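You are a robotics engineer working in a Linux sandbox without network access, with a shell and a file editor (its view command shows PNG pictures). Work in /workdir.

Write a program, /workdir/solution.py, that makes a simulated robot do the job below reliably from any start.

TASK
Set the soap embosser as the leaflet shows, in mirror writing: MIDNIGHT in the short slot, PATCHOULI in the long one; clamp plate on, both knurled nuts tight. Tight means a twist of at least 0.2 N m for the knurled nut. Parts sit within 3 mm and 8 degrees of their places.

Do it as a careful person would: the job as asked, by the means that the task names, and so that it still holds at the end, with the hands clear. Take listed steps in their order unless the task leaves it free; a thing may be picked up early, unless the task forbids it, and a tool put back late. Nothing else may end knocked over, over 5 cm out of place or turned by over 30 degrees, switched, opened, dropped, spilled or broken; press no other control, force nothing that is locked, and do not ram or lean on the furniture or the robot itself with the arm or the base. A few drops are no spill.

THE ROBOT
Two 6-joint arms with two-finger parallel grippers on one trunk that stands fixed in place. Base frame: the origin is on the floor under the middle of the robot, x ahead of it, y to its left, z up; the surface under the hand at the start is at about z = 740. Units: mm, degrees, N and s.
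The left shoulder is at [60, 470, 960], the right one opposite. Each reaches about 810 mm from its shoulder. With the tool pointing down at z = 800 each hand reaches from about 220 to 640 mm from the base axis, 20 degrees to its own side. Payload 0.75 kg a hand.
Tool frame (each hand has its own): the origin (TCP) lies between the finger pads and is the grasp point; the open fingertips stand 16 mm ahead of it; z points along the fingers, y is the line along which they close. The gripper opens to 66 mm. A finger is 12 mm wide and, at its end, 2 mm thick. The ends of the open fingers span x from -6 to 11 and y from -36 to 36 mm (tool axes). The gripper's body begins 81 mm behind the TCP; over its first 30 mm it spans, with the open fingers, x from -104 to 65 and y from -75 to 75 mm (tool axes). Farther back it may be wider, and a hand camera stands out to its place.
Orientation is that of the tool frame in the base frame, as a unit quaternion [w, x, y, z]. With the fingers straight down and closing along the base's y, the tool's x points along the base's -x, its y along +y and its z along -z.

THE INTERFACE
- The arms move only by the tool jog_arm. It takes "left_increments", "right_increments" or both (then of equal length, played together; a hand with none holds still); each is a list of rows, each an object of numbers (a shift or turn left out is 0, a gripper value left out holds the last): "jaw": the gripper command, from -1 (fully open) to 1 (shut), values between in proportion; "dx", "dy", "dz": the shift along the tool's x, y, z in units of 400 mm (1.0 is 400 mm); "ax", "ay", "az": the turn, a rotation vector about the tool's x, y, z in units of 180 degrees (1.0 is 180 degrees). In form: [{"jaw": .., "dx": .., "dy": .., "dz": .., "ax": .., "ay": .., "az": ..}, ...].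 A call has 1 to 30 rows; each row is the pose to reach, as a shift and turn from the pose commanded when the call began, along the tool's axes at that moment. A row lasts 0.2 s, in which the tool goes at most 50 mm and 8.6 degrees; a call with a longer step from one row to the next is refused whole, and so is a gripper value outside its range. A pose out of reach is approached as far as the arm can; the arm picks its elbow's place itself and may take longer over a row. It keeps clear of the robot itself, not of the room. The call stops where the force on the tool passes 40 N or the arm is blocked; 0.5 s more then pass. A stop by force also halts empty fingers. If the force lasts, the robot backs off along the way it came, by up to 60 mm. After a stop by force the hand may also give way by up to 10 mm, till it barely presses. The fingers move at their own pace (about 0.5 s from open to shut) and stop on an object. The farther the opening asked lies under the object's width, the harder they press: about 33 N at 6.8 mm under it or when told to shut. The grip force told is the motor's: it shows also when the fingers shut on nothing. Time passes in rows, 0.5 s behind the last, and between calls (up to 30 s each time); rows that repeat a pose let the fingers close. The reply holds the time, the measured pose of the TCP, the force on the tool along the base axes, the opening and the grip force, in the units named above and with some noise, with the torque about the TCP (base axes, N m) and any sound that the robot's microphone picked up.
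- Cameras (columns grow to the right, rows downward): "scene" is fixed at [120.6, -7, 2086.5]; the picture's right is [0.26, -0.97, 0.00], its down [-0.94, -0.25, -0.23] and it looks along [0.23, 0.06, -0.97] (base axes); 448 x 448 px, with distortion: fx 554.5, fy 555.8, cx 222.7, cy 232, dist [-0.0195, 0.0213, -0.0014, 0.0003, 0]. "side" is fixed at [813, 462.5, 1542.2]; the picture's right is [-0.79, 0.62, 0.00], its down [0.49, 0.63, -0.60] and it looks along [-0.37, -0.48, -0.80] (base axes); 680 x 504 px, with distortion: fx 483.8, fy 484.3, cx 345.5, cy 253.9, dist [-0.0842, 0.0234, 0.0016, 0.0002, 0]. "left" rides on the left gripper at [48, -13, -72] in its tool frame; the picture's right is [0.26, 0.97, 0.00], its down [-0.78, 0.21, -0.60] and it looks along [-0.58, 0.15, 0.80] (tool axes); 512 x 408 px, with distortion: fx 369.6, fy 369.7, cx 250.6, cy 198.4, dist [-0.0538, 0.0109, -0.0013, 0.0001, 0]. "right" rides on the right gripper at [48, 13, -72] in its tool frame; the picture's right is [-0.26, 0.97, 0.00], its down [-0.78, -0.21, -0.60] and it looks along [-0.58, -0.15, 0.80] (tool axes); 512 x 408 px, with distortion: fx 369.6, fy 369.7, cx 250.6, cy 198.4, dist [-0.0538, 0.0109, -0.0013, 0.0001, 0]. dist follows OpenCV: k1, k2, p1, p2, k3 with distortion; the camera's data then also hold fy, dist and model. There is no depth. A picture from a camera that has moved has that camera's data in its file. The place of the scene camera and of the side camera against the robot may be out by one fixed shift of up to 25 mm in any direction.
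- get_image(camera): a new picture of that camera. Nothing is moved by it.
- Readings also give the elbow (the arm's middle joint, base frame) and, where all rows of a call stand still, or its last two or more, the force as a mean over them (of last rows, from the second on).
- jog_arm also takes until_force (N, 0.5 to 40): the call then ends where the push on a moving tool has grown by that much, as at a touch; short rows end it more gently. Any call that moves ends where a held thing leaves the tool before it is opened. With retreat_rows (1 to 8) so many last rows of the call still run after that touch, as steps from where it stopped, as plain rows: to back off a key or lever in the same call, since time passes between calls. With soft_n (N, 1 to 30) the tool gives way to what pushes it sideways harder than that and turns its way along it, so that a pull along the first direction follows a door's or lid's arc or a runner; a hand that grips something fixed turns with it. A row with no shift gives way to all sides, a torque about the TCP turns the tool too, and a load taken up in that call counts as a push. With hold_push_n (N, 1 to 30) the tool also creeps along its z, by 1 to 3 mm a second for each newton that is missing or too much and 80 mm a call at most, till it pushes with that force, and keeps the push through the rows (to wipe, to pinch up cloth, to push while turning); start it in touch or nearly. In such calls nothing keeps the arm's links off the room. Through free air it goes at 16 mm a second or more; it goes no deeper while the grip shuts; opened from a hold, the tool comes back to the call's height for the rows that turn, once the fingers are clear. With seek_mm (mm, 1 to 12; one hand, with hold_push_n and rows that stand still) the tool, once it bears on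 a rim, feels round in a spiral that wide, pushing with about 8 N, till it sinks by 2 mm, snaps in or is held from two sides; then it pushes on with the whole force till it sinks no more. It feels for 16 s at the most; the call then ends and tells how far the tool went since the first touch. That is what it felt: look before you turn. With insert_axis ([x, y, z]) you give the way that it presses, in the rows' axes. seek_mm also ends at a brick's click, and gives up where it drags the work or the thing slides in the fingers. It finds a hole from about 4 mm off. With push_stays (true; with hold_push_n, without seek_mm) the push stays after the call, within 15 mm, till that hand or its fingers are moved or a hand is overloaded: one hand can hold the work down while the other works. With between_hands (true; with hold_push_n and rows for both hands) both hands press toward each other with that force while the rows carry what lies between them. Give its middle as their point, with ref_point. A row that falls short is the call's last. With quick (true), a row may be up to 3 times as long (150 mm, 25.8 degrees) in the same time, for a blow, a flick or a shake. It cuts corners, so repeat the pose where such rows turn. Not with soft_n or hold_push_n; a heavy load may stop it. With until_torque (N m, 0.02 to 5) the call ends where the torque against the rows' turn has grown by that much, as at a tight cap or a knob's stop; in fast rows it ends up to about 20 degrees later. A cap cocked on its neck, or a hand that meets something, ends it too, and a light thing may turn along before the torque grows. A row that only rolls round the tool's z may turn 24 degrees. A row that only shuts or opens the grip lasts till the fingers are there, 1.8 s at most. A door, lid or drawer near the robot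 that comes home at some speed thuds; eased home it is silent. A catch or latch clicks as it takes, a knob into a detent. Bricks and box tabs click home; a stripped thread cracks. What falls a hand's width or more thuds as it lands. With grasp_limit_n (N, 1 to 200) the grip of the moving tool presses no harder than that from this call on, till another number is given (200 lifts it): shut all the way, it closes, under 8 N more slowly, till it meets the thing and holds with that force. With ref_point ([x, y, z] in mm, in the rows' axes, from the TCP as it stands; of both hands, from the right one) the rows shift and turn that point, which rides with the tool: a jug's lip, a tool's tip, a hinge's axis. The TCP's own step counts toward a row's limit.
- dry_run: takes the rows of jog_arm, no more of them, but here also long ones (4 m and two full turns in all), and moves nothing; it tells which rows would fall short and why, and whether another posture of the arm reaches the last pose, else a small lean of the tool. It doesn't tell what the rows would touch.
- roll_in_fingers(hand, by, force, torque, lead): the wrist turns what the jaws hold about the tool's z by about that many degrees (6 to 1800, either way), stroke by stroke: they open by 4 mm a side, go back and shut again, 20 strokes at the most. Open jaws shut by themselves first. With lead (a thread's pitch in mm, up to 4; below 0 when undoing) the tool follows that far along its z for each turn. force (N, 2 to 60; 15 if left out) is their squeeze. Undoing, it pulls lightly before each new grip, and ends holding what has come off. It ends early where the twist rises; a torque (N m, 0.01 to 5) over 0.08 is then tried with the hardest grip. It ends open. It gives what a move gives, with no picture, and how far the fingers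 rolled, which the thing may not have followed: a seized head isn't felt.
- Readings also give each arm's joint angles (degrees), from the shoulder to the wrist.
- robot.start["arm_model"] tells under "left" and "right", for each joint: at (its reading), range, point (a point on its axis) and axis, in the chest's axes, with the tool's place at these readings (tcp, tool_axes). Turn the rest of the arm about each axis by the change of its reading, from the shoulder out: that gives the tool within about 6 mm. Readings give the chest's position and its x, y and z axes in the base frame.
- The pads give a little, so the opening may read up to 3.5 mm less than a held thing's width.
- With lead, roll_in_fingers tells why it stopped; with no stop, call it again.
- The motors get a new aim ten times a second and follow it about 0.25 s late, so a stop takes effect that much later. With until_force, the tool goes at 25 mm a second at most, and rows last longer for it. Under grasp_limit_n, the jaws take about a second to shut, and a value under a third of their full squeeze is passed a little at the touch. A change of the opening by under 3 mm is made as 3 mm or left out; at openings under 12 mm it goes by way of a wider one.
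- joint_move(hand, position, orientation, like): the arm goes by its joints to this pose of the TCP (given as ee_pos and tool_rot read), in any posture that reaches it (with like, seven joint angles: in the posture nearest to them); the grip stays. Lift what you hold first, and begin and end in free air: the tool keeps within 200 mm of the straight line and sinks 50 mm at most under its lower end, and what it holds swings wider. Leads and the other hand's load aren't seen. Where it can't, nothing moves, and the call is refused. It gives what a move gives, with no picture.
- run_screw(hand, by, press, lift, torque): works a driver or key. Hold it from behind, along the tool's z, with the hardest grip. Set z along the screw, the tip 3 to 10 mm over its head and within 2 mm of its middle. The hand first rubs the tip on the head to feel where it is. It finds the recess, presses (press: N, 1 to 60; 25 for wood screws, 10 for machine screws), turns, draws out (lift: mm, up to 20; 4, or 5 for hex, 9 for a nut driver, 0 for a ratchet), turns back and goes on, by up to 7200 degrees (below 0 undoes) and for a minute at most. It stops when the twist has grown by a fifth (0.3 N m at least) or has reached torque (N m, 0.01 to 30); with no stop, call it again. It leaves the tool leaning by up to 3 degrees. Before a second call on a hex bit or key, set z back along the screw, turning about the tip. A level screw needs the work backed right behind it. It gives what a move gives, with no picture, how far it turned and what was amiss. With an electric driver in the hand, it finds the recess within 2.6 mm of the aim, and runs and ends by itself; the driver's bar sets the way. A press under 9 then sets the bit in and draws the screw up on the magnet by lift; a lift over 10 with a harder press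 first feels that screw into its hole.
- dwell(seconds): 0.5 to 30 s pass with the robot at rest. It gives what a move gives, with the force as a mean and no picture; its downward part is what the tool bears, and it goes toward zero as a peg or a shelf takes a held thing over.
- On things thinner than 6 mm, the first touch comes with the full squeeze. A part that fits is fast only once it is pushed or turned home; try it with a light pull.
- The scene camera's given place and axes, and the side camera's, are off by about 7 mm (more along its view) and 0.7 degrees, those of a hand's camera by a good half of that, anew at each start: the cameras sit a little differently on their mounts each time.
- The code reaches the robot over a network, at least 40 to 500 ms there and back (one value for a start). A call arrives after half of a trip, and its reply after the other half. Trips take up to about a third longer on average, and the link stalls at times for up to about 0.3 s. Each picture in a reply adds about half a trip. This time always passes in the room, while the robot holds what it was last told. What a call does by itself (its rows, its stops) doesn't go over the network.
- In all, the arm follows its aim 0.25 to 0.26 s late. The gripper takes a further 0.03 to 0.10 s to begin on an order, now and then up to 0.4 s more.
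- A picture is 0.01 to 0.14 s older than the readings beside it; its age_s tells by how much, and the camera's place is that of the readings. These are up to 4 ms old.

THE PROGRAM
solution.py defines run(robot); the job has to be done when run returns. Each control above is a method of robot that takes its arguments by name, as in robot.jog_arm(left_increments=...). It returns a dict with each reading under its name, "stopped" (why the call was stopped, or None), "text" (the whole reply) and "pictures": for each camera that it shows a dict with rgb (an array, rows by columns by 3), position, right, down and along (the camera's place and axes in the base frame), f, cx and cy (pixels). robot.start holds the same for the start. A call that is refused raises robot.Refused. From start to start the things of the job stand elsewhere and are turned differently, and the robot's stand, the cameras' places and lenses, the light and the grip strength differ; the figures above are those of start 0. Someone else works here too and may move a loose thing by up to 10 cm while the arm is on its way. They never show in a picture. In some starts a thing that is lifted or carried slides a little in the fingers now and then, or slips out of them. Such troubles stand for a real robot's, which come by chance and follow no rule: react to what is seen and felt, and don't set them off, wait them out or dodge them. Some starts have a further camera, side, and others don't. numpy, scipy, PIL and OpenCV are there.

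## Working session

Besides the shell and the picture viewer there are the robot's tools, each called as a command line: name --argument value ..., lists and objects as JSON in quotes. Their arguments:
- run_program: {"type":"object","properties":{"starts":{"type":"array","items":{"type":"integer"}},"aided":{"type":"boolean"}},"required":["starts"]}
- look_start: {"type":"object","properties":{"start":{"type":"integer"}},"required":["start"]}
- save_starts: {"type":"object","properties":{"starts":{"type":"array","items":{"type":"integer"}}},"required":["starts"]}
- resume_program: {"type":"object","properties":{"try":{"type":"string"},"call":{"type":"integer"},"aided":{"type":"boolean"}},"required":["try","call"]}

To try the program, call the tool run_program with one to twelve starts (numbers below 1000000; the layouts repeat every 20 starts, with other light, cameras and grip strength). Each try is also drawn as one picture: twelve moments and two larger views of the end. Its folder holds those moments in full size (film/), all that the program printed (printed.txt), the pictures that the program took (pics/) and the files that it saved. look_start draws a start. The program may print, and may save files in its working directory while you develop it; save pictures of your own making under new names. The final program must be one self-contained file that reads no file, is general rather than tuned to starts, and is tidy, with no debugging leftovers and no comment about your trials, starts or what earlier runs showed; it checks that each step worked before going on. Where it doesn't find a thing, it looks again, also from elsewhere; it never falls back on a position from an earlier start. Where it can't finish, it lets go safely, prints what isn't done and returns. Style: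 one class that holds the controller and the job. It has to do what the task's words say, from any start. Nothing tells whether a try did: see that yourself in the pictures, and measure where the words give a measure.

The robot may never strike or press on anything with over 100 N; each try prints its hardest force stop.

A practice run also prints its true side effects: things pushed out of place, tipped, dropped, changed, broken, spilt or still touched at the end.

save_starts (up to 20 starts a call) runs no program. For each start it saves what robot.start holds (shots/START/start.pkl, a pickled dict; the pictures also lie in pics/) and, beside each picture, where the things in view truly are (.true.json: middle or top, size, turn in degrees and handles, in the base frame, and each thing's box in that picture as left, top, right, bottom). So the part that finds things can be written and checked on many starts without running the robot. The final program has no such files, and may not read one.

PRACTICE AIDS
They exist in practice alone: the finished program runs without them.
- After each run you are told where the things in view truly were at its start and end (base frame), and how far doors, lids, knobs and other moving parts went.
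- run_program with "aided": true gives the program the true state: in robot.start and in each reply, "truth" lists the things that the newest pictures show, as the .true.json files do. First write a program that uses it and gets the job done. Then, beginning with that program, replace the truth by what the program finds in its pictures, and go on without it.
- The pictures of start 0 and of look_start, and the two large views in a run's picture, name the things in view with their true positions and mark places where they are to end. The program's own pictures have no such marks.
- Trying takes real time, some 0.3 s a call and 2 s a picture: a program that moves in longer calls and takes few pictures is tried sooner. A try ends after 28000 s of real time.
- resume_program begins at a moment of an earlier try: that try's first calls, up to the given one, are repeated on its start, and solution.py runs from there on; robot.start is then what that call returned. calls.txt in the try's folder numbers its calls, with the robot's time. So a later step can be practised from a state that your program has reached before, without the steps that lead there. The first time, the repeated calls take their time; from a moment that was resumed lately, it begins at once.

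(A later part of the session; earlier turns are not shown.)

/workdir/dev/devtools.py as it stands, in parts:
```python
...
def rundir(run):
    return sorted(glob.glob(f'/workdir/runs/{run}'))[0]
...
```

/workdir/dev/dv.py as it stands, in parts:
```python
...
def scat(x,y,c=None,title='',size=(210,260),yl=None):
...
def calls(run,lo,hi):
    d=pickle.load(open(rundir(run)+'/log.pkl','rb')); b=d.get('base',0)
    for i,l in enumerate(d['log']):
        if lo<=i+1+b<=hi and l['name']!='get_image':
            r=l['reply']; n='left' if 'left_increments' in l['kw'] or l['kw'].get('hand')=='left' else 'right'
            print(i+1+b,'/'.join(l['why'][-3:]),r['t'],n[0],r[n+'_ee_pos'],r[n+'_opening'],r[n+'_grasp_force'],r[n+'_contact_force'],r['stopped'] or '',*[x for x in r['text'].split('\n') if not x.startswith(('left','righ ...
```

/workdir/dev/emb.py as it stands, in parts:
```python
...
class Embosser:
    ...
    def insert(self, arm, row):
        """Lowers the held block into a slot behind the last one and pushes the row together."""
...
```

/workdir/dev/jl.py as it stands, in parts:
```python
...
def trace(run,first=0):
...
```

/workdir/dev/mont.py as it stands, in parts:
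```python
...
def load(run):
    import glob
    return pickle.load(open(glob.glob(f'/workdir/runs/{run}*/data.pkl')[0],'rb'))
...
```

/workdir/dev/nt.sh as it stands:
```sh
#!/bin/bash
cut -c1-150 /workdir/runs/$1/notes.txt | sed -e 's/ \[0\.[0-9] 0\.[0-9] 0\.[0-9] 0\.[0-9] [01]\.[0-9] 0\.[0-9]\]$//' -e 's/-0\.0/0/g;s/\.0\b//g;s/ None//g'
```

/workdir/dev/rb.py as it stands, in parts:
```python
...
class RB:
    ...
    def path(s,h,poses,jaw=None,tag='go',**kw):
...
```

```bash
cd /workdir && sed -n 1330,1731p dev/emb.py
```

```text
    def sight_frame(self, view):
        """Follows the frame, which may slide, in a near view; that also makes up for the arm's own errors."""
        others = [other for other in without(self.obstacles(), self.frame, self.board)
                  if apart(other.pose, self.frame.pose) < 170]
        guess = level(self.frame.pose, BOARD_Z + FRAME_HEIGHT)
        found = fit(FRAME, guess, [view], (2, 1.5, 0.8, 0.2, 0.3, 1), (8, 5, 3, 2), others)
        self.note("frame", found.score, found.count, untwist(invert(self.frame.pose) @ found.pose), found.spread)
        if found.score < 0.5:
            raise Trouble("the frame is not where it was")
        self.move_frame(found.pose)

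    def sits_right(self, row, index, view):
        """Whether a view shows a block of a row down in its slot, and no other letter than the right one."""
        block, letter = self.rows[row][index], WORDS[row][index]
        others = without(self.obstacles(), block, self.board)
        guesses = [self.in_slot(row, self.along_slot(block) + along, height) for along in (-2, 0, 2, 4) for height in (0, 5)]
        found = max((fit(BLOCK, guess, [view], [1.5, 0.8, 1.5, 2, 2, 2], (4, 3, 2), others) for guess in guesses),
                    key=lambda found: found.score)
        judge(found, [view])
        miss = untwist(invert(self.in_slot(row, self.along_slot(found))) @ found.pose)
        self.note("sits", letter, found.score, found.count, reading(found), self.along_slot(found) - self.along_slot(block), miss)
        wrong = reading(found) and (reading(found) != letter or found.letters[LETTERS.index(letter)] @ [-1, 1] > 0.08)
        block.pose = self.in_slot(row, self.along_slot(found))
        return found.score > 0.35 and not wrong and (abs(miss) < [1, 2.2, 2.8, 5, 5, 7]).all()

    def insert(self, arm, row):
        """Lowers the held block into a slot behind the last one and pushes the row together."""
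        thing = arm.held
        if arm.grip[1, 1] < 0:
            arm.grip = arm.grip @ turn_z(180)
        start, final = self.slot_places(arm, row, arm.grip)
        self.travel(arm, self.in_slot(row, start, 34) @ invert(arm.grip))
        self.sight_frame(self.check_grip(arm))
        down = min(start, SLOT_HALF[row] - 1.6 - BLOCK_WIDTH / 2)
        sole = arm.grip @ shift(z=-BLOCK_HEIGHT / 2)

        def tool(y, height, aside=0.0):
            return self.in_slot(row, y, height) @ shift(y=aside) @ invert(arm.grip)

        def where():
            return untwist(invert(self.in_slot(row, 0, -BLOCK_HEIGHT / 2)) @ self.tool(arm) @ sole)

        def move(y, height, aside, **options):
            x, v, z = where()[:3]
            way = self.in_slot(row, 0)[:3, :3] @ [-y - x, 0 if aside is None else aside - v, height - z]
            self.slide(arm, shift(*way) @ self.tool(arm), pace=3, **options)

        self.slide(arm, tool(start, 30))
        self.settle(arm, tool(start, 30), [1.2, 1.2, 4, 2, 2, 1.5], sole, 2)
        for aside in (0, 0, 1, -1, 2, -2):
            self.slide(arm, tool(start, 9.5, aside))
            self.note("near", where())
            self.settle(arm, tool(start, 9.5, aside), [1, 0.45, 1.2, 1.5, 1.5, 1.2], sole)
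            self.note("over", start, final, where())
            if down < start - 1:
                move(down, 9, aside, free=False)
                self.note("beside", where())
            move(down, 0.5, None, free=False)
            self.note("down", where())
            if where()[2] < 3.5:
                break
            self.slide(arm, tool(start, 16))
        else:
            raise Trouble("it did not go into its slot")
        if -where()[0] > final - 0.3:
            move(final - 1, 0.5, 0, free=False)
        self.note("pushed", where())
        self.loose = without(self.loose, thing)
        self.rows[row].append(thing)
        view = self.release(arm)
        for behind, block in enumerate(self.rows[row][::-1]):
            block.pose = self.in_slot(row, final - behind * BLOCK_WIDTH)
        self.sight_frame(view)
        if not self.sits_right(row, len(self.rows[row]) - 1, view):
            self.rows[row].pop()
            raise Trouble("it does not sit right in its slot")

    def next_block(self, letter):
        """The handiest block with this letter, or else one whose letter has not been seen yet."""
        blocks = [thing for thing in self.loose if thing.shape is BLOCK]
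        for thing in blocks:
            if not reading(thing) and upright(thing) and letter not in map(reading, blocks):
                vars(thing).update(vars(self.inspect(thing, [])))
        choices = [thing for thing in blocks if reading(thing) == letter]
        choices = choices or [thing for thing in blocks if not reading(thing) and not upright(thing)]
        if not choices:
            raise Trouble("no block with that letter was found")
        return max(choices, key=lambda thing: upright(thing) + thing.merit / 10)

    def set_letter(self, row):
        """Brings a row's next block into its slot, standing it up or turning it on the way if need be."""
        letter = WORDS[row][len(self.rows[row])]
        self.clear(self.frame)
        for _ in range(20):
            thing = self.next_block(letter)
            known = reading(thing)
            flips = [180 * thing.letters[LETTERS.index(letter)].argmax()] if known and known not in "HINO" else [0, 180]
            grasp = self.plan(thing, self.setting_cost(row, thing, flips), (0, 1, 2) if known else (1, 2))
            self.note("plan", letter, known, upright(thing), grasp.arm.name, grasp.tilt, grasp.cost, grasp.stop is not None)
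            self.approach(thing, grasp)
            if reading(thing) == known:
                self.pick(thing, grasp)
                if grasp.stop is None:
                    return self.insert(grasp.arm, row)
                self.put_down(grasp.arm, grasp.stop)
        raise Trouble("it took too many moves")

    def set_word(self, row):
        while len(self.rows[row]) < len(WORDS[row]):
            self.check(WORDS[row][len(self.rows[row])])
            self.persist(self.set_letter, row)

    # The plate.

    def on_frame(self, height=0.0):
        """The pose of the plate on the frame, or so far above its seat."""
        return self.frame.pose @ shift(z=PLATE_THICKNESS + height)

    def lower_plate(self, arm):
        """Lowers the held plate over the letters; tells whether they have come through its windows."""
        def tool(height, aside=(0, 0)):
            return self.on_frame(height) @ shift(*aside) @ invert(arm.grip)

        def where():
            return untwist(invert(self.on_frame()) @ self.tool(arm) @ arm.grip)

        self.slide(arm, tool(38, (-75, 0)), pace=15)
        self.sight_frame(self.check_grip(arm))
        lowest = -place(invert(arm.grip), hand_points(PLATE_WIDTH))[:, 2].min() - PLATE_THICKNESS
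        self.slide(arm, tool(38))
        for aside in ((0, 0), (0, 0), (1.2, 0), (-1.2, 0), (0, 1.5), (0, -1.5)):
            self.slide(arm, tool(26, aside))
            self.settle(arm, tool(25, aside), [0.45, 0.6, 1.5, 0.6, 1, 0.3], arm.grip, 8)
            self.note("over", aside, where())
            self.look(arm)
            for height in (14, lowest + 0.5):
                self.slide(arm, shift(z=max(height - where()[2], -12)) @ self.tool(arm), pace=3, free=False)
                self.note("down", height, where(), self.readings[arm.name + "_contact_force"])
                self.look(arm)
                if where()[2] > 17:
                    break
            else:
                return True
            self.slide(arm, tool(33))
            self.check_grip(arm)
        return False

    def lay_plate(self):
        plate = self.plate

        def wanted(arm, grip):
            if leeway(self.solve(arm, self.on_frame(38) @ invert(grip))) < 4:
                return np.inf
            return self.effort(arm, self.on_frame(8) @ invert(grip), plate) + 8 * abs(grip[0, 2] + 0.35)

        self.clear(self.frame)
        self.clear(plate)
        for _ in range(3):
            grasp = self.plan(plate, wanted, [0])
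            self.note("plate", grasp.arm.name, grasp.tilt, grasp.cost)
            self.approach(plate, grasp)
            self.pick(plate, grasp)
            if not self.lower_plate(grasp.arm):
                break
            view, held = self.release(grasp.arm), plate.pose
            found = max((fit(PLATE, guess, [view], [2, 2, 4, 2, 2, 1], (10, 7, 5, 3, 2), self.fitted())
                         for guess in (self.on_frame(), held)), key=lambda found: found.score)
            plate.pose = found.pose
            self.note("laid", found.score, found.count, untwist(invert(self.on_frame()) @ found.pose), found.spread)
            if found.score < 0.5:
                break
            if place(invert(self.on_frame()) @ found.pose, grid([0], (-STUD_Y, STUD_Y)))[:, 2].max() < 3:
                self.move_frame(found.pose @ shift(z=-PLATE_THICKNESS))
                self.plate_on = True
                return
        raise Trouble("the plate did not go down over the letters")

    # The nuts. Each hand works the stud on its own side.

    def on_stud(self, arm, height):
        """The pose of a nut on a hand's stud, so far above its seat."""
        return self.on_frame(height + NUT_HEIGHT - NUT_HEAD / 2) @ shift(y=arm.side * STUD_Y)

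    def turning_way(self, arm):
        """The grip on a nut and the span of yaw that give the longest strokes, clear of the other hand."""
        points, ways = hand_points(NUT.width + 12), []
        for tilt in (0, -12, 12, -20, 20, -28, 28, -34, 34):
            grip, runs, last = grip_on(NUT, np.eye(4), np.array([0, 1, 0]), tilt), [[]], None
            for yaw in np.arange(360, -361, -7.5):
                tool = self.on_stud(arm, 5) @ turn_z(yaw) @ invert(grip)
                q = self.solve(arm, tool)
                good = (min(leeway(q), leeway(self.solve(arm, shift(z=25) @ tool))) > 6
                        and (arm.side * place(invert(self.frame.pose) @ tool, points)[:, 1]).min() > 12)
                if not good or last is not None and abs(q - last).max() > 40:
                    runs.append([])
                runs[-1] += [yaw] * bool(good)
                last = q
            run = max(runs, key=len)
            run = run[max(0, len(run) - 21) // 2:][:21]
            if len(run) > 2:
                ways.append(Record(grip=grip, first=run[0], last=run[-1], merit=len(run) - abs(tilt) / 4))
        if not ways:
            raise Trouble("the stud is out of reach")
        return max(ways, key=lambda way: way.merit)

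    def fetch_nut(self, arm, way):
        """Takes a nut as it is to be turned, laying it flat or passing it over on the way if need be."""
        def wanted(hand, grip):
            return 0 if hand is arm and angle(grip[:3, 2], way.grip[:3, 2]) < 4 else np.inf

        nuts = [thing for thing in self.loose if thing.shape is NUT]
        if not nuts:
            raise Trouble("no nut was found")
        nut = max(nuts, key=lambda thing: arm.side * thing.pose[1, 3])
        for _ in range(5):
            grasp = self.plan(nut, wanted, (0, 1, 2) if nut.pose[2, 2] > 0.997 else (1, 2))
            self.note("plan", grasp.arm.name, grasp.tilt, grasp.cost, grasp.stop is not None, nut.pose[2, 2])
            self.approach(nut, grasp)
            self.pick(nut, grasp)
            if grasp.stop is None:
                return nut
            self.put_down(grasp.arm, grasp.stop)
        raise Trouble("it took too many moves")

    def start_nut(self, arm):
        """Puts a nut on a hand's stud and gives it its first turn."""
        self.clear(self.plate)
        way, top = self.turning_way(arm), STUD_HEIGHT - PLATE_THICKNESS
        self.note("way", arm.name, way.first, way.last, way.grip[0, 2])
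        nut = self.fetch_nut(arm, way)

        def grip():
            return shift(*arm.grip[:3, 3] - way.grip[:3, 3]) @ way.grip

        def tool(height, aside=(0, 0)):
            return self.on_stud(arm, height) @ shift(*aside) @ turn_z(way.first) @ invert(grip())

        def where():
            return (invert(self.on_stud(arm, 0)) @ self.tool(arm) @ grip())[:3, 3]

        self.travel(arm, tool(top + 25))
        found = self.refind(self.plate, self.check_grip(arm), 9)
        self.note("plate", found.score, found.count, untwist(invert(self.plate.pose) @ found.pose), found.spread)
        if found.score < 0.5:
            raise Trouble("the plate is not where it was")
        self.move_frame(found.pose @ shift(z=-PLATE_THICKNESS))
        for aside in ((0, 0), (0, 0), (1.3, 0), (-1.3, 0), (0, 1.3), (0, -1.3)):
            self.slide(arm, tool(top + 3.5, aside))
            self.settle(arm, tool(top + 3, aside), [0.5, 0.5, 1.2, 1.5, 1.5, 3], grip())
            self.note("over", where())
            self.slide(arm, shift(z=top - 6 - where()[2]) @ self.tool(arm), pace=3, free=False)
            self.note("down", where(), self.readings[arm.name + "_contact_force"])
            if where()[2] < top - 2:
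                break
            self.slide(arm, tool(top + 9))
        else:
            raise Trouble("the nut did not go onto its stud")
        self.loose = without(self.loose, nut)
        arm.nut = Record(shape=NUT, pose=self.on_stud(arm, where()[2]), seat=self.on_stud(arm, 0)[:3, 3],
                         way=way, drags=[], twist=0.0)
        self.swing(arm, way.last, (0, 0, -2))
        arm.held = None
        self.set_jaws(arm, NUT.width + 12)
        self.swing(arm, way.first)
        for _ in range(2):
            self.stroke(arm)
        self.slide(arm, backed_off(self.tool(arm), 30))

    def around_nut(self, arm, yaw):
        return arm.nut.pose @ turn_z(yaw) @ invert(arm.nut.way.grip)

    def sight_nut(self, arm):
        """Looks where the nut under a hand stands by now."""
        nut, view, steps = arm.nut, self.look(arm), np.arange(-9, 9.1, 0.4)
        guess, = search_edges(NUT, [nut.pose], grid(steps, steps), [view], [], 1)
        found = max((fit(NUT, pose, [view], [1.5, 1.5, 1.5, 0.5, 0.5, 0.01], (6, 4, 3, 2))
                     for pose in (guess, nut.pose)), key=lambda found: found.score)
        self.note("nut", arm.name, found.score, found.pose[:3, 3] - nut.seat)
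        if found.score < 0.4:
            raise Trouble("the nut is not on its stud")
        nut.pose = shift(*found.pose[:3, 3] - nut.pose[:3, 3]) @ nut.pose

    def reach_nut(self, arm, yaw):
        """Brings the open hand round its nut."""
        if apart(self.tool(arm), self.around_nut(arm, yaw)) < 12:
            self.set_jaws(arm, NUT.width + 12)
            self.swing(arm, yaw)
        else:
            self.travel(arm, backed_off(self.around_nut(arm, yaw), 30), opening=NUT.width + 14)
            self.sight_nut(arm)
            self.slide(arm, self.around_nut(arm, yaw))

    def grip_nut(self, arm, yaw):
        self.reach_nut(arm, yaw)
        self.sight_nut(arm)
        self.settle(arm, self.around_nut(arm, yaw), [1.3, 1.5, 1.5, 1.5, 1.5, 6], arm.nut.way.grip, 3)
        self.set_jaws(arm, 0)
        if abs(self.opening(arm) - NUT.width + 1) > 2.5:
            raise Trouble("the fingers missed the nut")

    def swing(self, arm, yaw, drift=(0, 0, 0), pace=19.5, **options):
        """Turns a hand to a yaw about the axis on which it holds its nut; tells whether it got there."""
        if not arm.in_step:
            self.resync(arm)
        grip = arm.nut.way.grip
        axis = self.tool(arm) @ grip
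        turn = (yaw - heading((invert(arm.nut.pose) @ axis)[:, 0]) + 180) % 360 - 180
        poses = [shift(*share * np.array(drift)) @ axis @ turn_z(share * turn) @ invert(grip)
                 for share in np.linspace(0, 1, 2 + int(abs(turn) / 7.7))[1:]]
        return abs(turn) < 1 or self.drive(arm, [self.solve(arm, pose) for pose in poses], pace, False, **options)

    def twist_felt(self, arm):
        return self.readings[arm.name + "_wrist_torque"][2]

    def stroke(self, arm):
        """Turns the nut on by one stroke, drawing a frame that has crept back; tells whether it ran freely."""
        nut = arm.nut
        self.grip_nut(arm, nut.way.first)
        crept = (nut.pose[:3, 3] - nut.seat) * [1, 1, 0]
        free = self.swing(arm, nut.way.last, (crept.clip(-3, 3) - crept).clip(-2, 2), until_torque=0.14)
        self.note("stroke", free, self.opening(arm), 100 * self.twist_felt(arm), self.readings["stopped"])
        nut.drags += [self.twist_felt(arm)] * free
        self.set_jaws(arm, NUT.width + 12)
        return free

    def tighten(self, arm):
        """Turns the nut in small steps until it holds or the pads begin to slip; gives the greatest twist."""
        nut, twists = arm.nut, []
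        first = min(nut.way.first, (nut.way.first + nut.way.last) / 2 + 16)
        self.grip_nut(arm, first)
        for step in range(1, 9):
            self.swing(arm, first - 4 * step, pace=8)
            twists.append(self.twist_felt(arm) - np.median(nut.drags or [0.1]))
            if twists[-1] > 0.36 or max(twists) > max(0.2, twists[-1] + 0.06):
                break
        self.note("tighten", self.opening(arm), 100 * np.median(nut.drags or [0.1]), 100 * np.array(twists))
        self.set_jaws(arm, NUT.width + 12)
        return max(twists)

    def screw_down(self, arm, helper):
        """Runs a nut down and tightens it, while the other hand steadies the frame by the other nut."""
        nut, way, twists = arm.nut, helper.nut.way, []
        self.grip_nut(helper, (way.first + way.last) / 2)
        for _ in range(int(15 * 360 / (nut.way.first - nut.way.last))):
            if nut.twist < 0.15 and self.stroke(arm):
                continue
            nut.twist = self.tighten(arm)
            twists += [nut.twist] * int(nut.twist >= 0.15)
            if sum(twist > TIGHT + 0.04 for twist in twists) == 2 or len(twists) == 5:
                break
        self.set_jaws(helper, NUT.width + 12)
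        if max(twists, default=0) < TIGHT:
            raise Trouble("the nut did not get tight")
        if nut.pose[2, 3] > nut.seat[2] + 3.5:
            raise Trouble("the nut has jammed above the plate")

    # The job.

    def note(self, *words):
        pass

    def check(self, *words):
        pass

    def start(self):
        for arm in self.arms.values():
            self.park(arm)
        self.find_layout()
        views = self.calibrate()
        self.map_clutter(views)
        self.survey(views)

    def persist(self, step, *arguments):
        """Does a step; after a mishap it frees the hands, looks at everything anew and tries again."""
        for _ in range(4):
            try:
                return step(*arguments)
            except Trouble as trouble:
                print(f"Looking again, as {trouble}.")
                self.note("TROUBLE", trouble)
                self.check("trouble")
                for arm in self.arms.values():
                    self.free_hand(arm)
                self.look_again()
                self.note("found", *[reading(thing) or ("nut" if thing.shape is NUT else "?") for thing in self.loose])
        return step(*arguments)

    def work(self):
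        left, right = self.arms["left"], self.arms["right"]
        for row in WORDS:
            self.set_word(row)
        self.check("plate")
        self.persist(self.lay_plate)
        for arm in (right, left):
            self.check("nut")
            self.persist(self.start_nut, arm)
        for arm, helper in ((right, left), (left, right), (right, left)):
            self.check("screw")
            self.persist(self.screw_down, arm, helper)
        for arm in (left, right):
            self.free_hand(arm)
```

run_program --starts '[1,5,6,10]'

```text
start 1: the program ran to its end; ended at 489 s after 253 calls; force stops 0; side effects: st i1 is still touched; picture: runs/014_start1/film.png
truly, at the start (base frame, mm): clamp plate middle [392.0, 106.0, 762.0], turned -90.0 degrees; letter m block middle [370.0, -79.0, 762.0], turned 105.0 degrees; letter i block middle [315.0, 70.0, 747.0], turned -85.0 degrees; letter d block middle [448.0, 173.0, 762.0], turned -4.0 degrees; letter n block middle [528.0, -39.0, 762.0], turned 30.0 degrees; letter i block middle [393.0, 305.0, 762.0], turned 145.0 degrees; letter g block middle [432.0, 274.0, 762.0], turned -67.0 degrees; letter h block middle [567.0, -5.0, 762.0], turned -109.0 degrees; letter t block middle [382.0, -45.0, 762.0], turned -180.0 degrees; letter p block middle [558.0, 95.0, 762.0], turned -90.0 degrees; letter a block middle [475.0, 259.0, 762.0], turned 153.0 degrees; letter t block middle [402.0, -194.0, 754.0], turned 20.0 degrees; letter c block middle [346.0, 354.0, 762.0], turned -145.0 degrees; letter h block middle [592.0, 220.0, 754.0], turned -39.0 degrees; letter o block middle [337.0, -11.0, 762.0], turned -139.0 degrees; letter u block middle [337.0, -151.0, 762.0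], turned -116.0 degrees
truly, at the end (base frame, mm): clamp plate middle [392.0, 106.0, 762.0], turned -90.0 degrees; letter m block middle [515.0, 56.0, 770.0], turned -90.0 degrees; letter i block middle [315.0, 70.0, 747.0], turned -85.0 degrees; letter d block middle [448.0, 173.0, 762.0], turned -5.0 degrees; letter n block middle [528.0, -39.0, 762.0], turned 30.0 degrees; letter i block middle [350.0, 65.0, 813.0], turned -61.0 degrees; letter g block middle [432.0, 274.0, 762.0], turned -67.0 degrees; letter h block middle [567.0, -5.0, 762.0], turned -109.0 degrees; letter t block middle [382.0, -45.0, 762.0], turned 180.0 degrees; letter p block middle [558.0, 95.0, 762.0], turned -90.0 degrees; letter a block middle [475.0, 259.0, 762.0], turned 153.0 degrees; letter t block middle [402.0, -194.0, 754.0], turned 20.0 degrees; letter c block middle [346.0, 354.0, 762.0], turned -146.0 degrees; letter h block middle [592.0, 220.0, 754.0], turned -39.0 degrees; letter o block middle [337.0, -11.0, 762.0], turned -139.0 degrees; letter u block middle [337.0, -151.0, 762.0], turned -116.0 degrees
Looking again, as it does not sit right in its slot.
Looking again, as the frame is not where it was.
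Traceback (most recent call last):
  File "/workdir/dev/emb.py", line 1363, in insert
    self.sight_frame(self.check_grip(arm))
    ~~~~~~~~~~~~~~~~^^^^^^^^^^^^^^^^^^^^^^
  File "/workdir/dev/emb.py", line 1339, in sight_frame
    raise Trouble("the frame is not where it was")
emb.Trouble: the frame is not where it was

During handling of the above exception, another exception occurred:

Traceback (most recent call last):
  File "/workdir/dev/emb.py", line 1273, in free_hand
    self.travel(arm, shift(z=35) @ tool)
    ~~~~~~~~~~~^^^^^^^^^^^^^^^^^^^^^^^^^
  File "/workdir/dev/emb.py", line 785, in travel
    raise Trouble("the arm was stopped on its way")
emb.Trouble: the arm was stopped on its way

start 5: the program ran to its end; ended at 1907 s after 1050 calls; force stops 0; side effects: st i2 is still touched; picture: runs/014_start5/film.png
truly, at the start (base frame, mm): clamp plate middle [342.0, 6.0, 762.0], turned -90.0 degrees; letter m block middle [452.0, -168.0, 762.0], turned -71.0 degrees; letter i block middle [519.0, -16.0, 762.0], turned 98.0 degrees; letter d block middle [567.0, -115.0, 748.0], turned -100.0 degrees; letter n block middle [364.0, -306.0, 747.0], turned -102.0 degrees; letter i block middle [269.0, 225.0, 754.0], turned -165.0 degrees; letter g block middle [265.0, 89.0, 754.0], turned -25.0 degrees; letter h block middle [326.0, 245.0, 762.0], turned 136.0 degrees; letter t block middle [295.0, 148.0, 762.0], turned -113.0 degrees; letter p block middle [519.0, 17.0, 762.0], turned 62.0 degrees; letter a block middle [558.0, 169.0, 747.0], turned 132.0 degrees; letter t block middle [497.0, -286.0, 754.0], turned -113.0 degrees; letter c block middle [516.0, 89.0, 762.0], turned -115.0 degrees; letter h block middle [360.0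, 158.0, 762.0], turned -22.0 degrees; letter o block middle [500.0, -187.0, 762.0], turned -175.0 degrees; letter u block middle [303.0, -155.0, 762.0], turned 166.0 degrees
truly, at the end (base frame, mm): clamp plate middle [346.0, 3.0, 762.0], turned -88.0 degrees; letter m block middle [466.0, -45.0, 770.0], turned -91.0 degrees; letter i block middle [467.0, -31.0, 770.0], turned 89.0 degrees; letter d block middle [466.0, -17.0, 770.0], turned -91.0 degrees; letter n block middle [467.0, -3.0, 770.0], turned -91.0 degrees; letter i block middle [466.0, 11.0, 770.0], turned -91.0 degrees; letter g block middle [467.0, 24.0, 770.0], turned -91.0 degrees; letter h block middle [435.0, 4.0, 770.0], turned 90.0 degrees; letter t block middle [434.0, -24.0, 770.0], turned -91.0 degrees; letter p block middle [434.0, -51.0, 770.0], turned -91.0 degrees; letter a block middle [434.0, -37.0, 770.0], turned -91.0 degrees; letter t block middle [467.0, 54.0, 770.0], turned -90.0 degrees; letter c block middle [434.0, -10.0, 770.0], turned -90.0 degrees; letter h block middle [467.0, 38.0, 770.0], turned -91.0 degrees; letter o block middle [500.0, -187.0, 762.0], turned -175.0 degrees; letter u block middle [303.0, -155.0, 762.0], turned 166.0 degrees
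Looking again, as it is not in the fingers as it should be.
Looking again, as it is not in the fingers as it should be.
Looking again, as it does not sit right in its slot.
Looking again, as it is not in the fingers as it should be.
Looking again, as it is not in the fingers as it should be.
Looking again, as it is not in the fingers as it should be.
Traceback (most recent call last):
  File "/workdir/dev/emb.py", line 1224, in pick
    self.check_grip(arm)
    ~~~~~~~~~~~~~~~^^^^^
  File "/workdir/dev/emb.py", line 1230, in check_grip
    raise Trouble("it is not in the fingers as it should be")
emb.Trouble: it is not in the fingers as it should be

start 6: the program ran to its end; ended at 1017 s after 532 calls; force stops 0; side effects: none; picture: runs/014_start6/film.png
truly, at the start (base frame, mm): clamp plate middle [342.0, 106.0, 762.0], turned -90.0 degrees; letter m block middle [245.0, -104.0, 747.0], turned 142.0 degrees; letter i block middle [250.0, 340.0, 748.0], turned 107.0 degrees; letter d block middle [516.0, 278.0, 762.0], turned 115.0 degrees; letter n block middle [285.0, 72.0, 762.0], turned -143.0 degrees; letter i block middle [394.0, 282.0, 762.0], turned -37.0 degrees; letter g block middle [387.0, 341.0, 762.0], turned -67.0 degrees; letter h block middle [341.0, 379.0, 762.0], turned -124.0 degrees; letter t block middle [346.0, 273.0, 762.0], turned 90.0 degrees; letter p block middle [512.0, 139.0, 762.0], turned 123.0 degrees; letter a block middle [537.0, 390.0, 754.0], turned 85.0 degrees; letter t block middle [379.0, -207.0, 747.0], turned 137.0 degrees; letter c block middle [432.0, 285.0, 762.0], turned 126.0 degrees; letter h block middle [538.0, 356.0, 754.0], turned -174.0 degrees; letter o block middle [264.0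, -148.0, 754.0], turned 159.0 degrees; letter u block middle [420.0, -154.0, 762.0], turned -38.0 degrees
truly, at the end (base frame, mm): clamp plate middle [342.0, 106.0, 762.0], turned -90.0 degrees; letter m block middle [468.0, 56.0, 770.0], turned -90.0 degrees; letter i block middle [337.0, -53.0, 762.0], turned 1.0 degrees; letter d block middle [468.0, 84.0, 770.0], turned -90.0 degrees; letter n block middle [468.0, 98.0, 770.0], turned -90.0 degrees; letter i block middle [468.0, 112.0, 770.0], turned -90.0 degrees; letter g block middle [468.0, 127.0, 770.0], turned -89.0 degrees; letter h block middle [468.0, 141.0, 770.0], turned -89.0 degrees; letter t block middle [468.0, 155.0, 770.0], turned -90.0 degrees; letter p block middle [436.0, 49.0, 770.0], turned -90.0 degrees; letter a block middle [436.0, 63.0, 770.0], turned -90.0 degrees; letter t block middle [342.0, -249.0, 747.0], turned 119.0 degrees; letter c block middle [432.0, 285.0, 762.0], turned 126.0 degrees; letter h block middle [538.0, 356.0, 754.0], turned -174.0 degrees; letter o block middle [264.0, -148.0, 754.0], turned 159.0 degrees; letter u block middle [420.0, -154.0, 762.0], turned -38.0 degrees
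Looking again, as it is not where it should be.
Looking again, as no block with that letter was found.
Traceback (most recent call last):
  File "/workdir/dev/emb.py", line 1425, in set_letter
    thing = self.next_block(letter)
  File "/workdir/dev/emb.py", line 1417, in next_block
    raise Trouble("no block with that letter was found")
emb.Trouble: no block with that letter was found

During handling of the above exception, another exception occurred:

Traceback (most recent call last):
  File "/workdir/dev/emb.py", line 1026, in close_views
    self.travel(arm, pose, opening=FULL_OPENING)
    ~~~~~~~~~~~^^^^^^^^^^^^^^^^^^^^^^^^^^^^^^^^^
  File "/workdir/dev/emb.py", line 785, in travel
    raise Trouble("the arm was stopped on its way")
emb.Trouble: the arm was stopped on its way

start 10: the program ran to its end; ended at 2722 s after 1290 calls; force stops 0; side effects: none; picture: runs/014_start10/film.png
truly, at the start (base frame, mm): clamp plate middle [342.0, 6.0, 762.0], turned -90.0 degrees; letter m block middle [348.0, -194.0, 762.0], turned 89.0 degrees; letter i block middle [474.0, 211.0, 762.0], turned 116.0 degrees; letter d block middle [396.0, 27.0, 762.0], turned 25.0 degrees; letter n block middle [541.0, -251.0, 754.0], turned 154.0 degrees; letter i block middle [331.0, 160.0, 762.0], turned -114.0 degrees; letter g block middle [257.0, 250.0, 747.0], turned 17.0 degrees; letter h block middle [536.0, 136.0, 754.0], turned -88.0 degrees; letter t block middle [514.0, 101.0, 762.0], turned 170.0 degrees; letter p block middle [541.0, -114.0, 754.0], turned 89.0 degrees; letter a block middle [537.0, 205.0, 754.0], turned 14.0 degrees; letter t block middle [442.0, -205.0, 762.0], turned -71.0 degrees; letter c block middle [347.0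, 261.0, 762.0], turned -107.0 degrees; letter h block middle [539.0, -18.0, 754.0], turned 166.0 degrees; letter o block middle [446.0, -287.0, 754.0], turned 95.0 degrees; letter u block middle [287.0, -223.0, 762.0], turned -131.0 degrees
truly, at the end (base frame, mm): clamp plate middle [454.0, 6.0, 764.0], turned -93.0 degrees; letter m block middle [469.0, -43.0, 770.0], turned -93.0 degrees; letter i block middle [469.0, -29.0, 770.0], turned 87.0 degrees; letter d block middle [470.0, -16.0, 770.0], turned -93.0 degrees; letter n block middle [471.0, -2.0, 770.0], turned -93.0 degrees; letter i block middle [471.0, 12.0, 770.0], turned -93.0 degrees; letter g block middle [472.0, 26.0, 770.0], turned -93.0 degrees; letter h block middle [439.0, 5.0, 770.0], turned -93.0 degrees; letter t block middle [474.0, 53.0, 770.0], turned -93.0 degrees; letter p block middle [436.0, -50.0, 770.0], turned -93.0 degrees; letter a block middle [437.0, -36.0, 770.0], turned -93.0 degrees; letter t block middle [438.0, -23.0, 770.0], turned -93.0 degrees; letter c block middle [438.0, -9.0, 770.0], turned -93.0 degrees; letter h block middle [473.0, 39.0, 770.0], turned 87.0 degrees; letter o block middle [440.0, 19.0, 770.0], turned -93.0 degrees; letter u block middle [440.0, 33.0, 770.0], turned -93.0 degrees
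Looking again, as it does not sit right in its slot.
Looking again, as no way to take it was found.
Looking again, as no block with that letter was found.
```

```bash
cd /workdir; dev/nt.sh 014_start1 | tail -40; cd dev; export OMP_NUM_THREADS=1; python3 -c "
from dv import *
calls('014_start1',250,253)"
```

```text
116 down [46.2 1.5 2.3 0.6 0.3 -0.3]
117 pushed [48.6 0.2 -0.1 0.5 0.3 0]
121 frame 0.96 72 [0 0.1 0 0 0 0.1]
121 sits M 0.75 54 M -0.13 [0 -0.5 0.1 0 0.2 0]
121 CHECK I
121 plan I I True left 12 2.55 False
123 confirm 0.76 68 I [0.2 -0.4 0 0.1 0.2 -0.6]
127 at [0.9 -0.3 0 0 -0.1 -0.4]
130 grip 12.80 0.64 32 [0.1 -0.1 0.5 -0.1 0.5 0]
132 grip 12.80 0.73 32 [-0.1 0 0.3 -0.1 0.5 0]
132 frame 0.94 63 [-0.2 0.1 0.1 0 0 0]
136 near [32.8 -0.6 8.2 -0.3 -0.1 0.2]
141 over -31.93 -35.30 [34.6 3.6 18.8 -0.2 0.3 -0.3]
142 down [32.9 4.2 5.1 0 -0.2 -0.1]
144 near [30.9 -1.3 8.4 -0.3 0.3 -0.1]
149 over -31.93 -35.30 [32.3 1.4 9 0.4 -0.6 0.2]
150 down [32.5 2.6 4.6 0.7 -0.9 0.3]
152 near [31.5 1.6 14.5 0.5 -0.4 0.2]
154 over -31.93 -35.30 [32.6 1.4 9.4 0.9 -0.6 0.3]
155 down [33.7 2.1 3.4 1.2 -1 0.2]
156 pushed [35.7 1.6 1.6 1.3 -1.1 0.3]
160 frame 0.95 81 [0.1 -0.4 0.3 0 0 -0.1]
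160 sits I 0.69 59 -0.19 [0 -0.7 5.6 0.5 0.1 -0.2]
160 TROUBLE it does not sit right in its slot
160 CHECK trouble
219 found nut D H T T O P A E C nut G ? ? H N ? U I
222 confirm 0.73 43 I [-0.3 -0.2 0 0.1 -0.2 -0.4]
228 at [2.3 -1.2 0.9 -0.1 0 -0.1]
231 grip 12.80 0.76 30 [0.3 0.2 0.3 -0.1 -0.8 0]
233 grip 12.80 0.80 30 [0 0 0 -0.1 -0.2 0]
241 confirm 0.77 69 I [1 0.8 -0.1 -0.3 -0.3 0.1]
241 plan I I True left 28 1.79 False
243 confirm 0.80 69 I [-0.1 -0.1 -0.1 0 -0.4 0.3]
246 at [0.3 -0.9 0 0 -0.1 -0.2]
249 grip 12.80 0.60 37 [-0.1 0 0.5 0 -0.5 0]
249 slid 0.61 [-0.2 0 0.7 0 -0.5 0]
251 grip 12.80 0.68 36 [0 0 0.1 0.1 0 0]
251 frame 0.21 56 [0.1 0.3 -0.2 0 0 0.1]
251 TROUBLE the frame is not where it was
251 CHECK trouble
250 travel/drive/play 480.1 l [520.1, 77.2, 816.2] 12.8 32.4 [0.8, -2.1, 2.0] 
252 travel/drive/play 487.1 l [359.5, 62.7, 846.5] 12.8 33.8 [-4.4, 6.7, 0.3] 
253 travel/drive/play 488.8 l [352.2, 53.8, 820.6] 12.8 33.1 [0.6, -0.1, 2.1] 
```

```bash
cd /workdir && dev/nt.sh 014_start10 | sed -n '/CHECK plate/,$p' | grep -v -e "^[0-9]* nut" | cut -c1-130 | head -120
```

```text
855 CHECK plate
855 plate left 20 0.75
857 confirm 0.95 150 [0.2 -0.3 -0.3 0.1 0 0.1]
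861 at [0.6 0.4 -0.2 0.1 0.1 -0.1]
864 grip 59.20 0.83 157 [-1 -0.5 -0.2 -0.1 -0.3 0]
866 grip 59.20 0.86 157 [-0.3 0 0 0 0.1 0]
866 frame 0.85 9 [0 0 0.1 0 0 0] [2 1.1 0.6 0.2 0.3 0.9]
871 over (0, 0) [-0.1 0.5 24.8 0.1 0.3 0.1]
873 down 14 [-0.9 0.8 13.3 0 0.3 -0.1] [-2.5, 3, 2]
875 down 5.06 [-1.3 0.5 5.8 0.1 0.4 0.1] [0.8, -0.5, 2.4]
880 laid 0.90 89 [0 0.6 -0.9 0 -0.1 0]
880 CHECK nut
880 way right 37.50 -112.50 0.00
880 plan left -20 3.26 True 0.95
882 confirm 0.73 50 [0.1 0.5 0.1 -0.2 0.1 0.5]
884 at [1.1 -0.8 0.4 0.2 0.2 -0.2]
887 grip 24.40 0.51 39 [0.4 -0.2 0.1 0 -0.7 0]
887 slid 0.56 [-0.3 -0.1 1.8 0 0.4 0]
889 grip 24.40 0.78 37 [-0.3 -0.1 0.7 0 -0.7 0]
895 confirm 0.79 49 [-0.1 0.5 -0.3 -0.2 0.3 0]
895 plan right 0 2.58 False 1.00
898 confirm 0.72 50 [-0.1 -1 -0.3 0.3 0.3 -0.1]
902 at [0.2 0.6 0.6 -0.1 0 0.1]
905 grip 24.60 0.59 44 [-0.2 -0.4 -0.6 0 0.5 0]
905 slid 0.49 [3.6 0 -6.6 0 1.3 0]
907 grip 24.20 0.67 44 [0 -0.4 0.1 -0.1 0.4 0]
907 plate 0.78 40 [-0.9 -0.1 0.1 -0.1 0.1 0.1]
911 over [0.5 -0.2 12.9]
912 down [1.4 -0.8 6.3] [-1.6, -0.4, 7.4]
919 stroke True 24.00 3.00
925 stroke True 24.00 10.00
927 CHECK nut
927 way left 120.00 -30.00 0.00
927 plan left 0 0.00 False 1.00
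930 confirm 0.71 50 [0.4 -0.7 0 -0.1 -0.1 0.1]
932 at [0.5 -0.2 -1 0 0.2 -0.2]
935 grip 24.40 0.69 41 [-1.2 -0.2 -0.2 0 -0.1 0]
937 grip 24.40 0.71 40 [-0.2 -0.1 0.1 0 -0.4 0]
937 plate 0.82 23 [-1.6 -0.7 0.1 0.2 0 -1.4]
941 over [-0.4 -0.3 12.4]
942 down [-0.7 -0.1 7.2] [-0.1, 0.6, 8.3]
950 stroke True 24.20 11.00
959 stroke True 24.20 11.00
961 CHECK screw
973 stroke True 24.00 8.00
980 stroke True 24.00 4.00
988 stroke True 24.20 8.00
995 stroke True 24.00 14.00
1001 stroke True 24.00 5.00
1008 stroke True 24.00 11.00
1017 stroke True 24.00 7.00
1024 stroke True 24.00 8.00
1030 stroke True 24.00 9.00
1036 stroke True 24.20 7.00
1044 stroke True 24.20 6.00
1053 stroke False 24.20 -30.00 stopped in row 10 (right hand): the torque grew by the amount asked; the commanded pose is now the 
1067 tighten 24.60 8.00 [-6 12 20 25 31 25 20]
1083 tighten 24.20 8.00 [16 0 3 12 17 16 25 26]
1085 CHECK screw
1097 stroke True 24.40 11.00
1105 stroke True 24.20 11.00
1111 stroke True 24.20 9.00
1120 stroke True 24.00 10.00
1127 stroke True 24.20 7.00
1134 stroke True 24.00 10.00
1141 stroke True 24.00 10.00
1147 stroke True 24.00 10.00
1154 stroke True 24.00 7.00
1161 stroke True 24.00 8.00
1169 stroke True 24.00 9.00
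1177 stroke False 24.20 -28.00 stopped in row 9 (left hand): the torque grew by the amount asked; the commanded pose is now the me
1190 tighten 24.60 10.00 [16 18 24 28 32 34 31 26]
1206 tighten 24.60 10.00 [16 12 4 2 13 23 23 22]
1217 tighten 24.60 10.00 [21 15 9]
1233 tighten 24.40 10.00 [18 15 9 4 10 23 23 18]
1249 tighten 22.00 10.00 [0 -3 -3 15 19 16 4 -3]
1251 CHECK screw
1273 tighten 24.40 8.00 [12 11 4 4 19 17 32 24]
1280 tighten 24.60 8.00 [32 24]
```

```bash
cd /workdir/dev; export OMP_NUM_THREADS=1; cat jl.py; python3 jl.py 014_start1 133 156; python3 - <<'EOF'
from dv import *
d=pickle.load(open(rundir('014_start1')+'/log.pkl','rb'))
for i,l in enumerate(d['log']):
    t=[x for x in l['reply']['text'].split('\n') if not x.startswith(('left','right','chest','t:'))]
    if l['name']!='get_image' and any(t): print(i+1,l['name'],t)
EOF
```

```text
import sys; sys.path.insert(0,'/workdir/dev')
from dv import *
def trace(run,first=0):
    "per call: arm, command joints at the end, all row commands, measured joints"
    r=Replay.__new__(Replay); d=pickle.load(open(rundir(run)+'/log.pkl','rb'))
    cks=sorted(int(f.split('_')[-1][:-4]) for f in glob.glob(rundir(run)+'/ck_*.pkl')); ck=max([c for c in cks if c<=first] or cks[:1])
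    j=undump(rundir(run)+'/ck_%d.pkl'%ck); out=[]; cmd={n:a.command for n,a in j.arms.items()}
    for i,l in enumerate(d['log']):
        if i+1+d.get('base',0)<=ck: continue
        j.readings.update(l['reply']); kw=l['kw']
        if l['name']=='joint_move':
            a=j.arms[kw['hand']]; w,x,y,z=kw['orientation']; P=shift(*kw['position']); P[:3,:3]=Rotation.from_quat([x,y,z,w]).as_matrix(); cmd[a.name]=inverse(a.side,invert(a.shoulder)@P); rows=[cmd[a.name]]
        elif l['name']=='jog_arm':
            n='left' if 'left_increments' in kw else 'right'; a=j.arms[n]; P=forward(a.side,cmd[n])
            rows=[inverse(a.side,P@twist(np.array([w[k] for k in ('dx','dy','dz','ax','ay','az')])*[400,400,400,180,180,180])) for w in kw[n+'_increments']]; cmd[n]=rows[-1]
        else: continue
        out.append(Record(i=i+1+d.get('base',0),arm=a,rows=np.array(rows),cmd=cmd[a.name],q=j.joints(a),why=l['why'],t=l['reply']['t'],f=l['reply'][a.name+'_contact_force'],tq=l['reply'][a.name+'_wrist_torque'],op=l['reply'][a.name+'_opening']))
    return out
def show(T,lo,hi):
    F=lambda a:' '.join('%5.2f'%x for x in a)
    for p,c in zip(T,T[1:]):
        if lo<=c.i<=hi and p.arm is c.arm: print(c.i,c.why[-2][:6].ljust(6),'%2d'%len(c.rows),'dc',F((c.cmd-p.cmd).clip(-9.9,9.9)),'|dq',F((c.q-p.q).clip(-9.9,9.9)),'|lag',F(c.q-c.cmd))
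if __name__=='__main__':
    T=trace(sys.argv[1],int(sys.argv[2])); show(T,int(sys.argv[2]),int(sys.argv[3])); print([t.q for t in T if t.i<=int(sys.argv[3])][-1])
133 drive   2 dc -0.57 -1.64  0.86  0.55 -0.96 -0.45 |dq -0.21 -0.01 -0.11  0.41 -0.80 -0.48 |lag  0.25  2.39 -0.54 -0.48  0.78  0.46
134 drive   2 dc  0.48  1.92 -0.44 -0.07  0.51  0.14 |dq -0.03  0.09  0.27  0.08 -0.43 -0.11 |lag -0.27  0.56  0.17 -0.33 -0.16  0.21
135 drive   2 dc  0.06 -0.84  0.25  0.11 -0.10 -0.08 |dq  0.06  0.02 -0.07 -0.08  0.22 -0.00 |lag -0.26  1.42 -0.15 -0.52  0.16  0.29
136 drive   5 dc -0.22  2.17  1.26  0.37 -2.81 -0.67 |dq -0.00  1.67  1.08  0.70 -2.61 -0.50 |lag -0.04  0.92 -0.34 -0.19  0.37  0.46
137 drive   2 dc -0.28 -1.43 -0.70 -0.13  0.41 -0.01 |dq -0.03 -0.04 -0.67 -0.01  0.69 -0.20 |lag  0.22  2.32 -0.31 -0.07  0.65  0.27
138 drive   2 dc -0.05  1.74 -0.08 -0.08  0.36  0.24 |dq -0.01  0.25  0.29 -0.10 -0.18 -0.00 |lag  0.25  0.82  0.06 -0.09  0.11  0.03
139 drive   2 dc  0.26 -1.51 -0.81 -0.01 -0.05  0.31 |dq  0.01 -0.01 -1.09 -0.19  0.51  0.51 |lag  0.01  2.32 -0.23 -0.26  0.67  0.24
140 drive   2 dc  0.01  1.78  0.20 -0.20  0.73 -0.29 |dq  0.01  0.72 -0.08 -0.09  0.61 -0.00 |lag  0.01  1.26 -0.51 -0.16  0.55  0.52
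141 drive   2 dc  0.01 -1.12 -1.14  0.06  0.36  0.01 |dq -0.01 -0.05 -2.29 -0.11  1.58 -0.10 |lag -0.00  2.33 -1.66 -0.32  1.77  0.41
142 drive   9 dc -0.47  2.55  0.25  0.22 -1.09 -0.70 |dq -0.25  0.25  2.29  0.49 -2.99 -0.70 |lag  0.21  0.04  0.37 -0.06 -0.13  0.42
143 drive   3 dc  0.70 -3.76  2.27 -0.16 -0.02  0.95 |dq  0.27 -1.24  1.98 -0.19  0.00  0.29 |lag -0.22  2.56  0.09 -0.08 -0.12 -0.25
144 drive   2 dc -0.25  0.04 -0.19  0.16 -0.69 -0.35 |dq  0.00 -0.08 -0.09 -0.10 -0.04  0.00 |lag  0.03  2.43  0.19 -0.34  0.53  0.11
145 drive   2 dc  0.00  0.67 -0.22  0.02 -0.01  0.27 |dq -0.01 -0.05  0.03  0.11 -0.25  0.01 |lag  0.02  1.71  0.44 -0.25  0.29 -0.16
146 drive   2 dc -0.00 -0.04  0.07 -0.03 -0.12 -0.26 |dq  0.00  0.01  0.01  0.29 -0.40 -0.01 |lag  0.03  1.76  0.37  0.07  0.01  0.10
147 drive   2 dc -0.30 -0.67  0.42  0.07  0.06 -0.31 |dq -0.04 -0.32  0.88 -0.01 -0.31 -0.20 |lag  0.29  2.11  0.84 -0.01 -0.36  0.21
148 drive   2 dc -0.04 -0.37  0.33  0.05 -0.71 -0.15 |dq -0.07 -0.12  0.08  0.01 -0.01  0.00 |lag  0.26  2.36  0.59 -0.04  0.35  0.36
149 drive   2 dc  0.22  0.56  0.03  0.15 -0.13 -0.05 |dq -0.02  0.03 -0.10 -0.02 -0.61 -0.01 |lag  0.02  1.83  0.47 -0.22 -0.14  0.40
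150 drive   4 dc -0.31  1.32  0.68  0.18 -1.35 -0.20 |dq -0.09  0.20  0.54  0.21 -1.16 -0.29 |lag  0.23  0.71  0.33 -0.18  0.06  0.31
151 drive   3 dc  0.64 -2.08 -1.75 -0.63  3.06  1.09 |dq  0.08 -0.76 -0.43 -0.41  2.60  0.50 |lag -0.33  2.04  1.65  0.04 -0.41 -0.28
152 drive   2 dc  0.01  1.95 -0.50  0.05 -0.63 -0.38 |dq  0.02  0.03 -0.20 -0.09 -0.81 -0.01 |lag -0.32  0.12  1.95 -0.11 -0.59  0.10
153 drive   2 dc  0.05 -0.35  1.64  0.10 -1.27 -0.37 |dq  0.05  0.01  0.60  0.01 -1.01 -0.10 |lag -0.32  0.48  0.91 -0.19 -0.32  0.38
154 drive   2 dc  0.03 -0.16  0.58  0.01 -0.56 -0.08 |dq  0.08  0.07  0.28 -0.00 -0.40  0.00 |lag -0.27  0.71  0.60 -0.21 -0.17  0.46
155 drive   4 dc -0.55  0.61  0.61  0.21 -1.44 -0.21 |dq -0.01  0.44  0.40  0.30 -1.22 -0.40 |lag  0.26  0.55  0.39 -0.12  0.05  0.27
156 drive   3 dc  0.90  0.01  0.05  0.10 -0.53  0.65 |dq  0.19  0.20 -0.00 -0.01 -0.41  0.19 |lag -0.45  0.73  0.33 -0.23  0.18 -0.18
[ 38.71  57.08  51.1    9.1   60.71 -59.5 ]
```

```bash
cd /workdir/dev; export OMP_NUM_THREADS=1; cat > ../t.py <<'EOF'
import sys; sys.path.insert(0,'/workdir/dev')
from jl import *
X=[];Y=[];C=[];Z=[]
for run in ('014_start1','014_start5','014_start6','014_start10'):
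    T=trace(run,0)
    for p,c in zip(T,T[1:]):
        if p.arm is c.arm and ('settle' in c.why or c.why[-4] in('pick','release') ) and abs(c.q-c.cmd).max()<4:
            X.append(c.q); Y.append(c.q-c.cmd); C.append(np.sign(c.q-p.q)*(abs(c.q-p.q)>.1)); Z.append((run,c.i))
X,Y,C=map(np.array,(X,Y,C))
ims=[scat(X[:,2],Y[:,k],C[:,k],'lag%d vs J3'%(k+1),(330,300)) for k in (1,2,4)]
cv2.imwrite('/workdir/v/a.png',np.hstack(ims))
for z,x,y in zip(Z,X,Y):
    if y[2]>1.7 or y[2]<-.7: print(z,x.round(0),y)
EOF
python3 ../t.py | head -30
```

```text
('014_start1', 141) [ 39.  58.  45.   9.  68. -59.] [-0.    2.33 -1.66 -0.32  1.77  0.41]
('014_start6', 285) [ 28.  53.  62. -12.  81. 148.] [ 0.27  0.97 -0.77  0.35  0.46 -0.54]
('014_start6', 413) [ 52.  56.  49.  18.  65. 117.] [ 0.22  2.8  -0.74 -0.08  0.59 -0.34]
```

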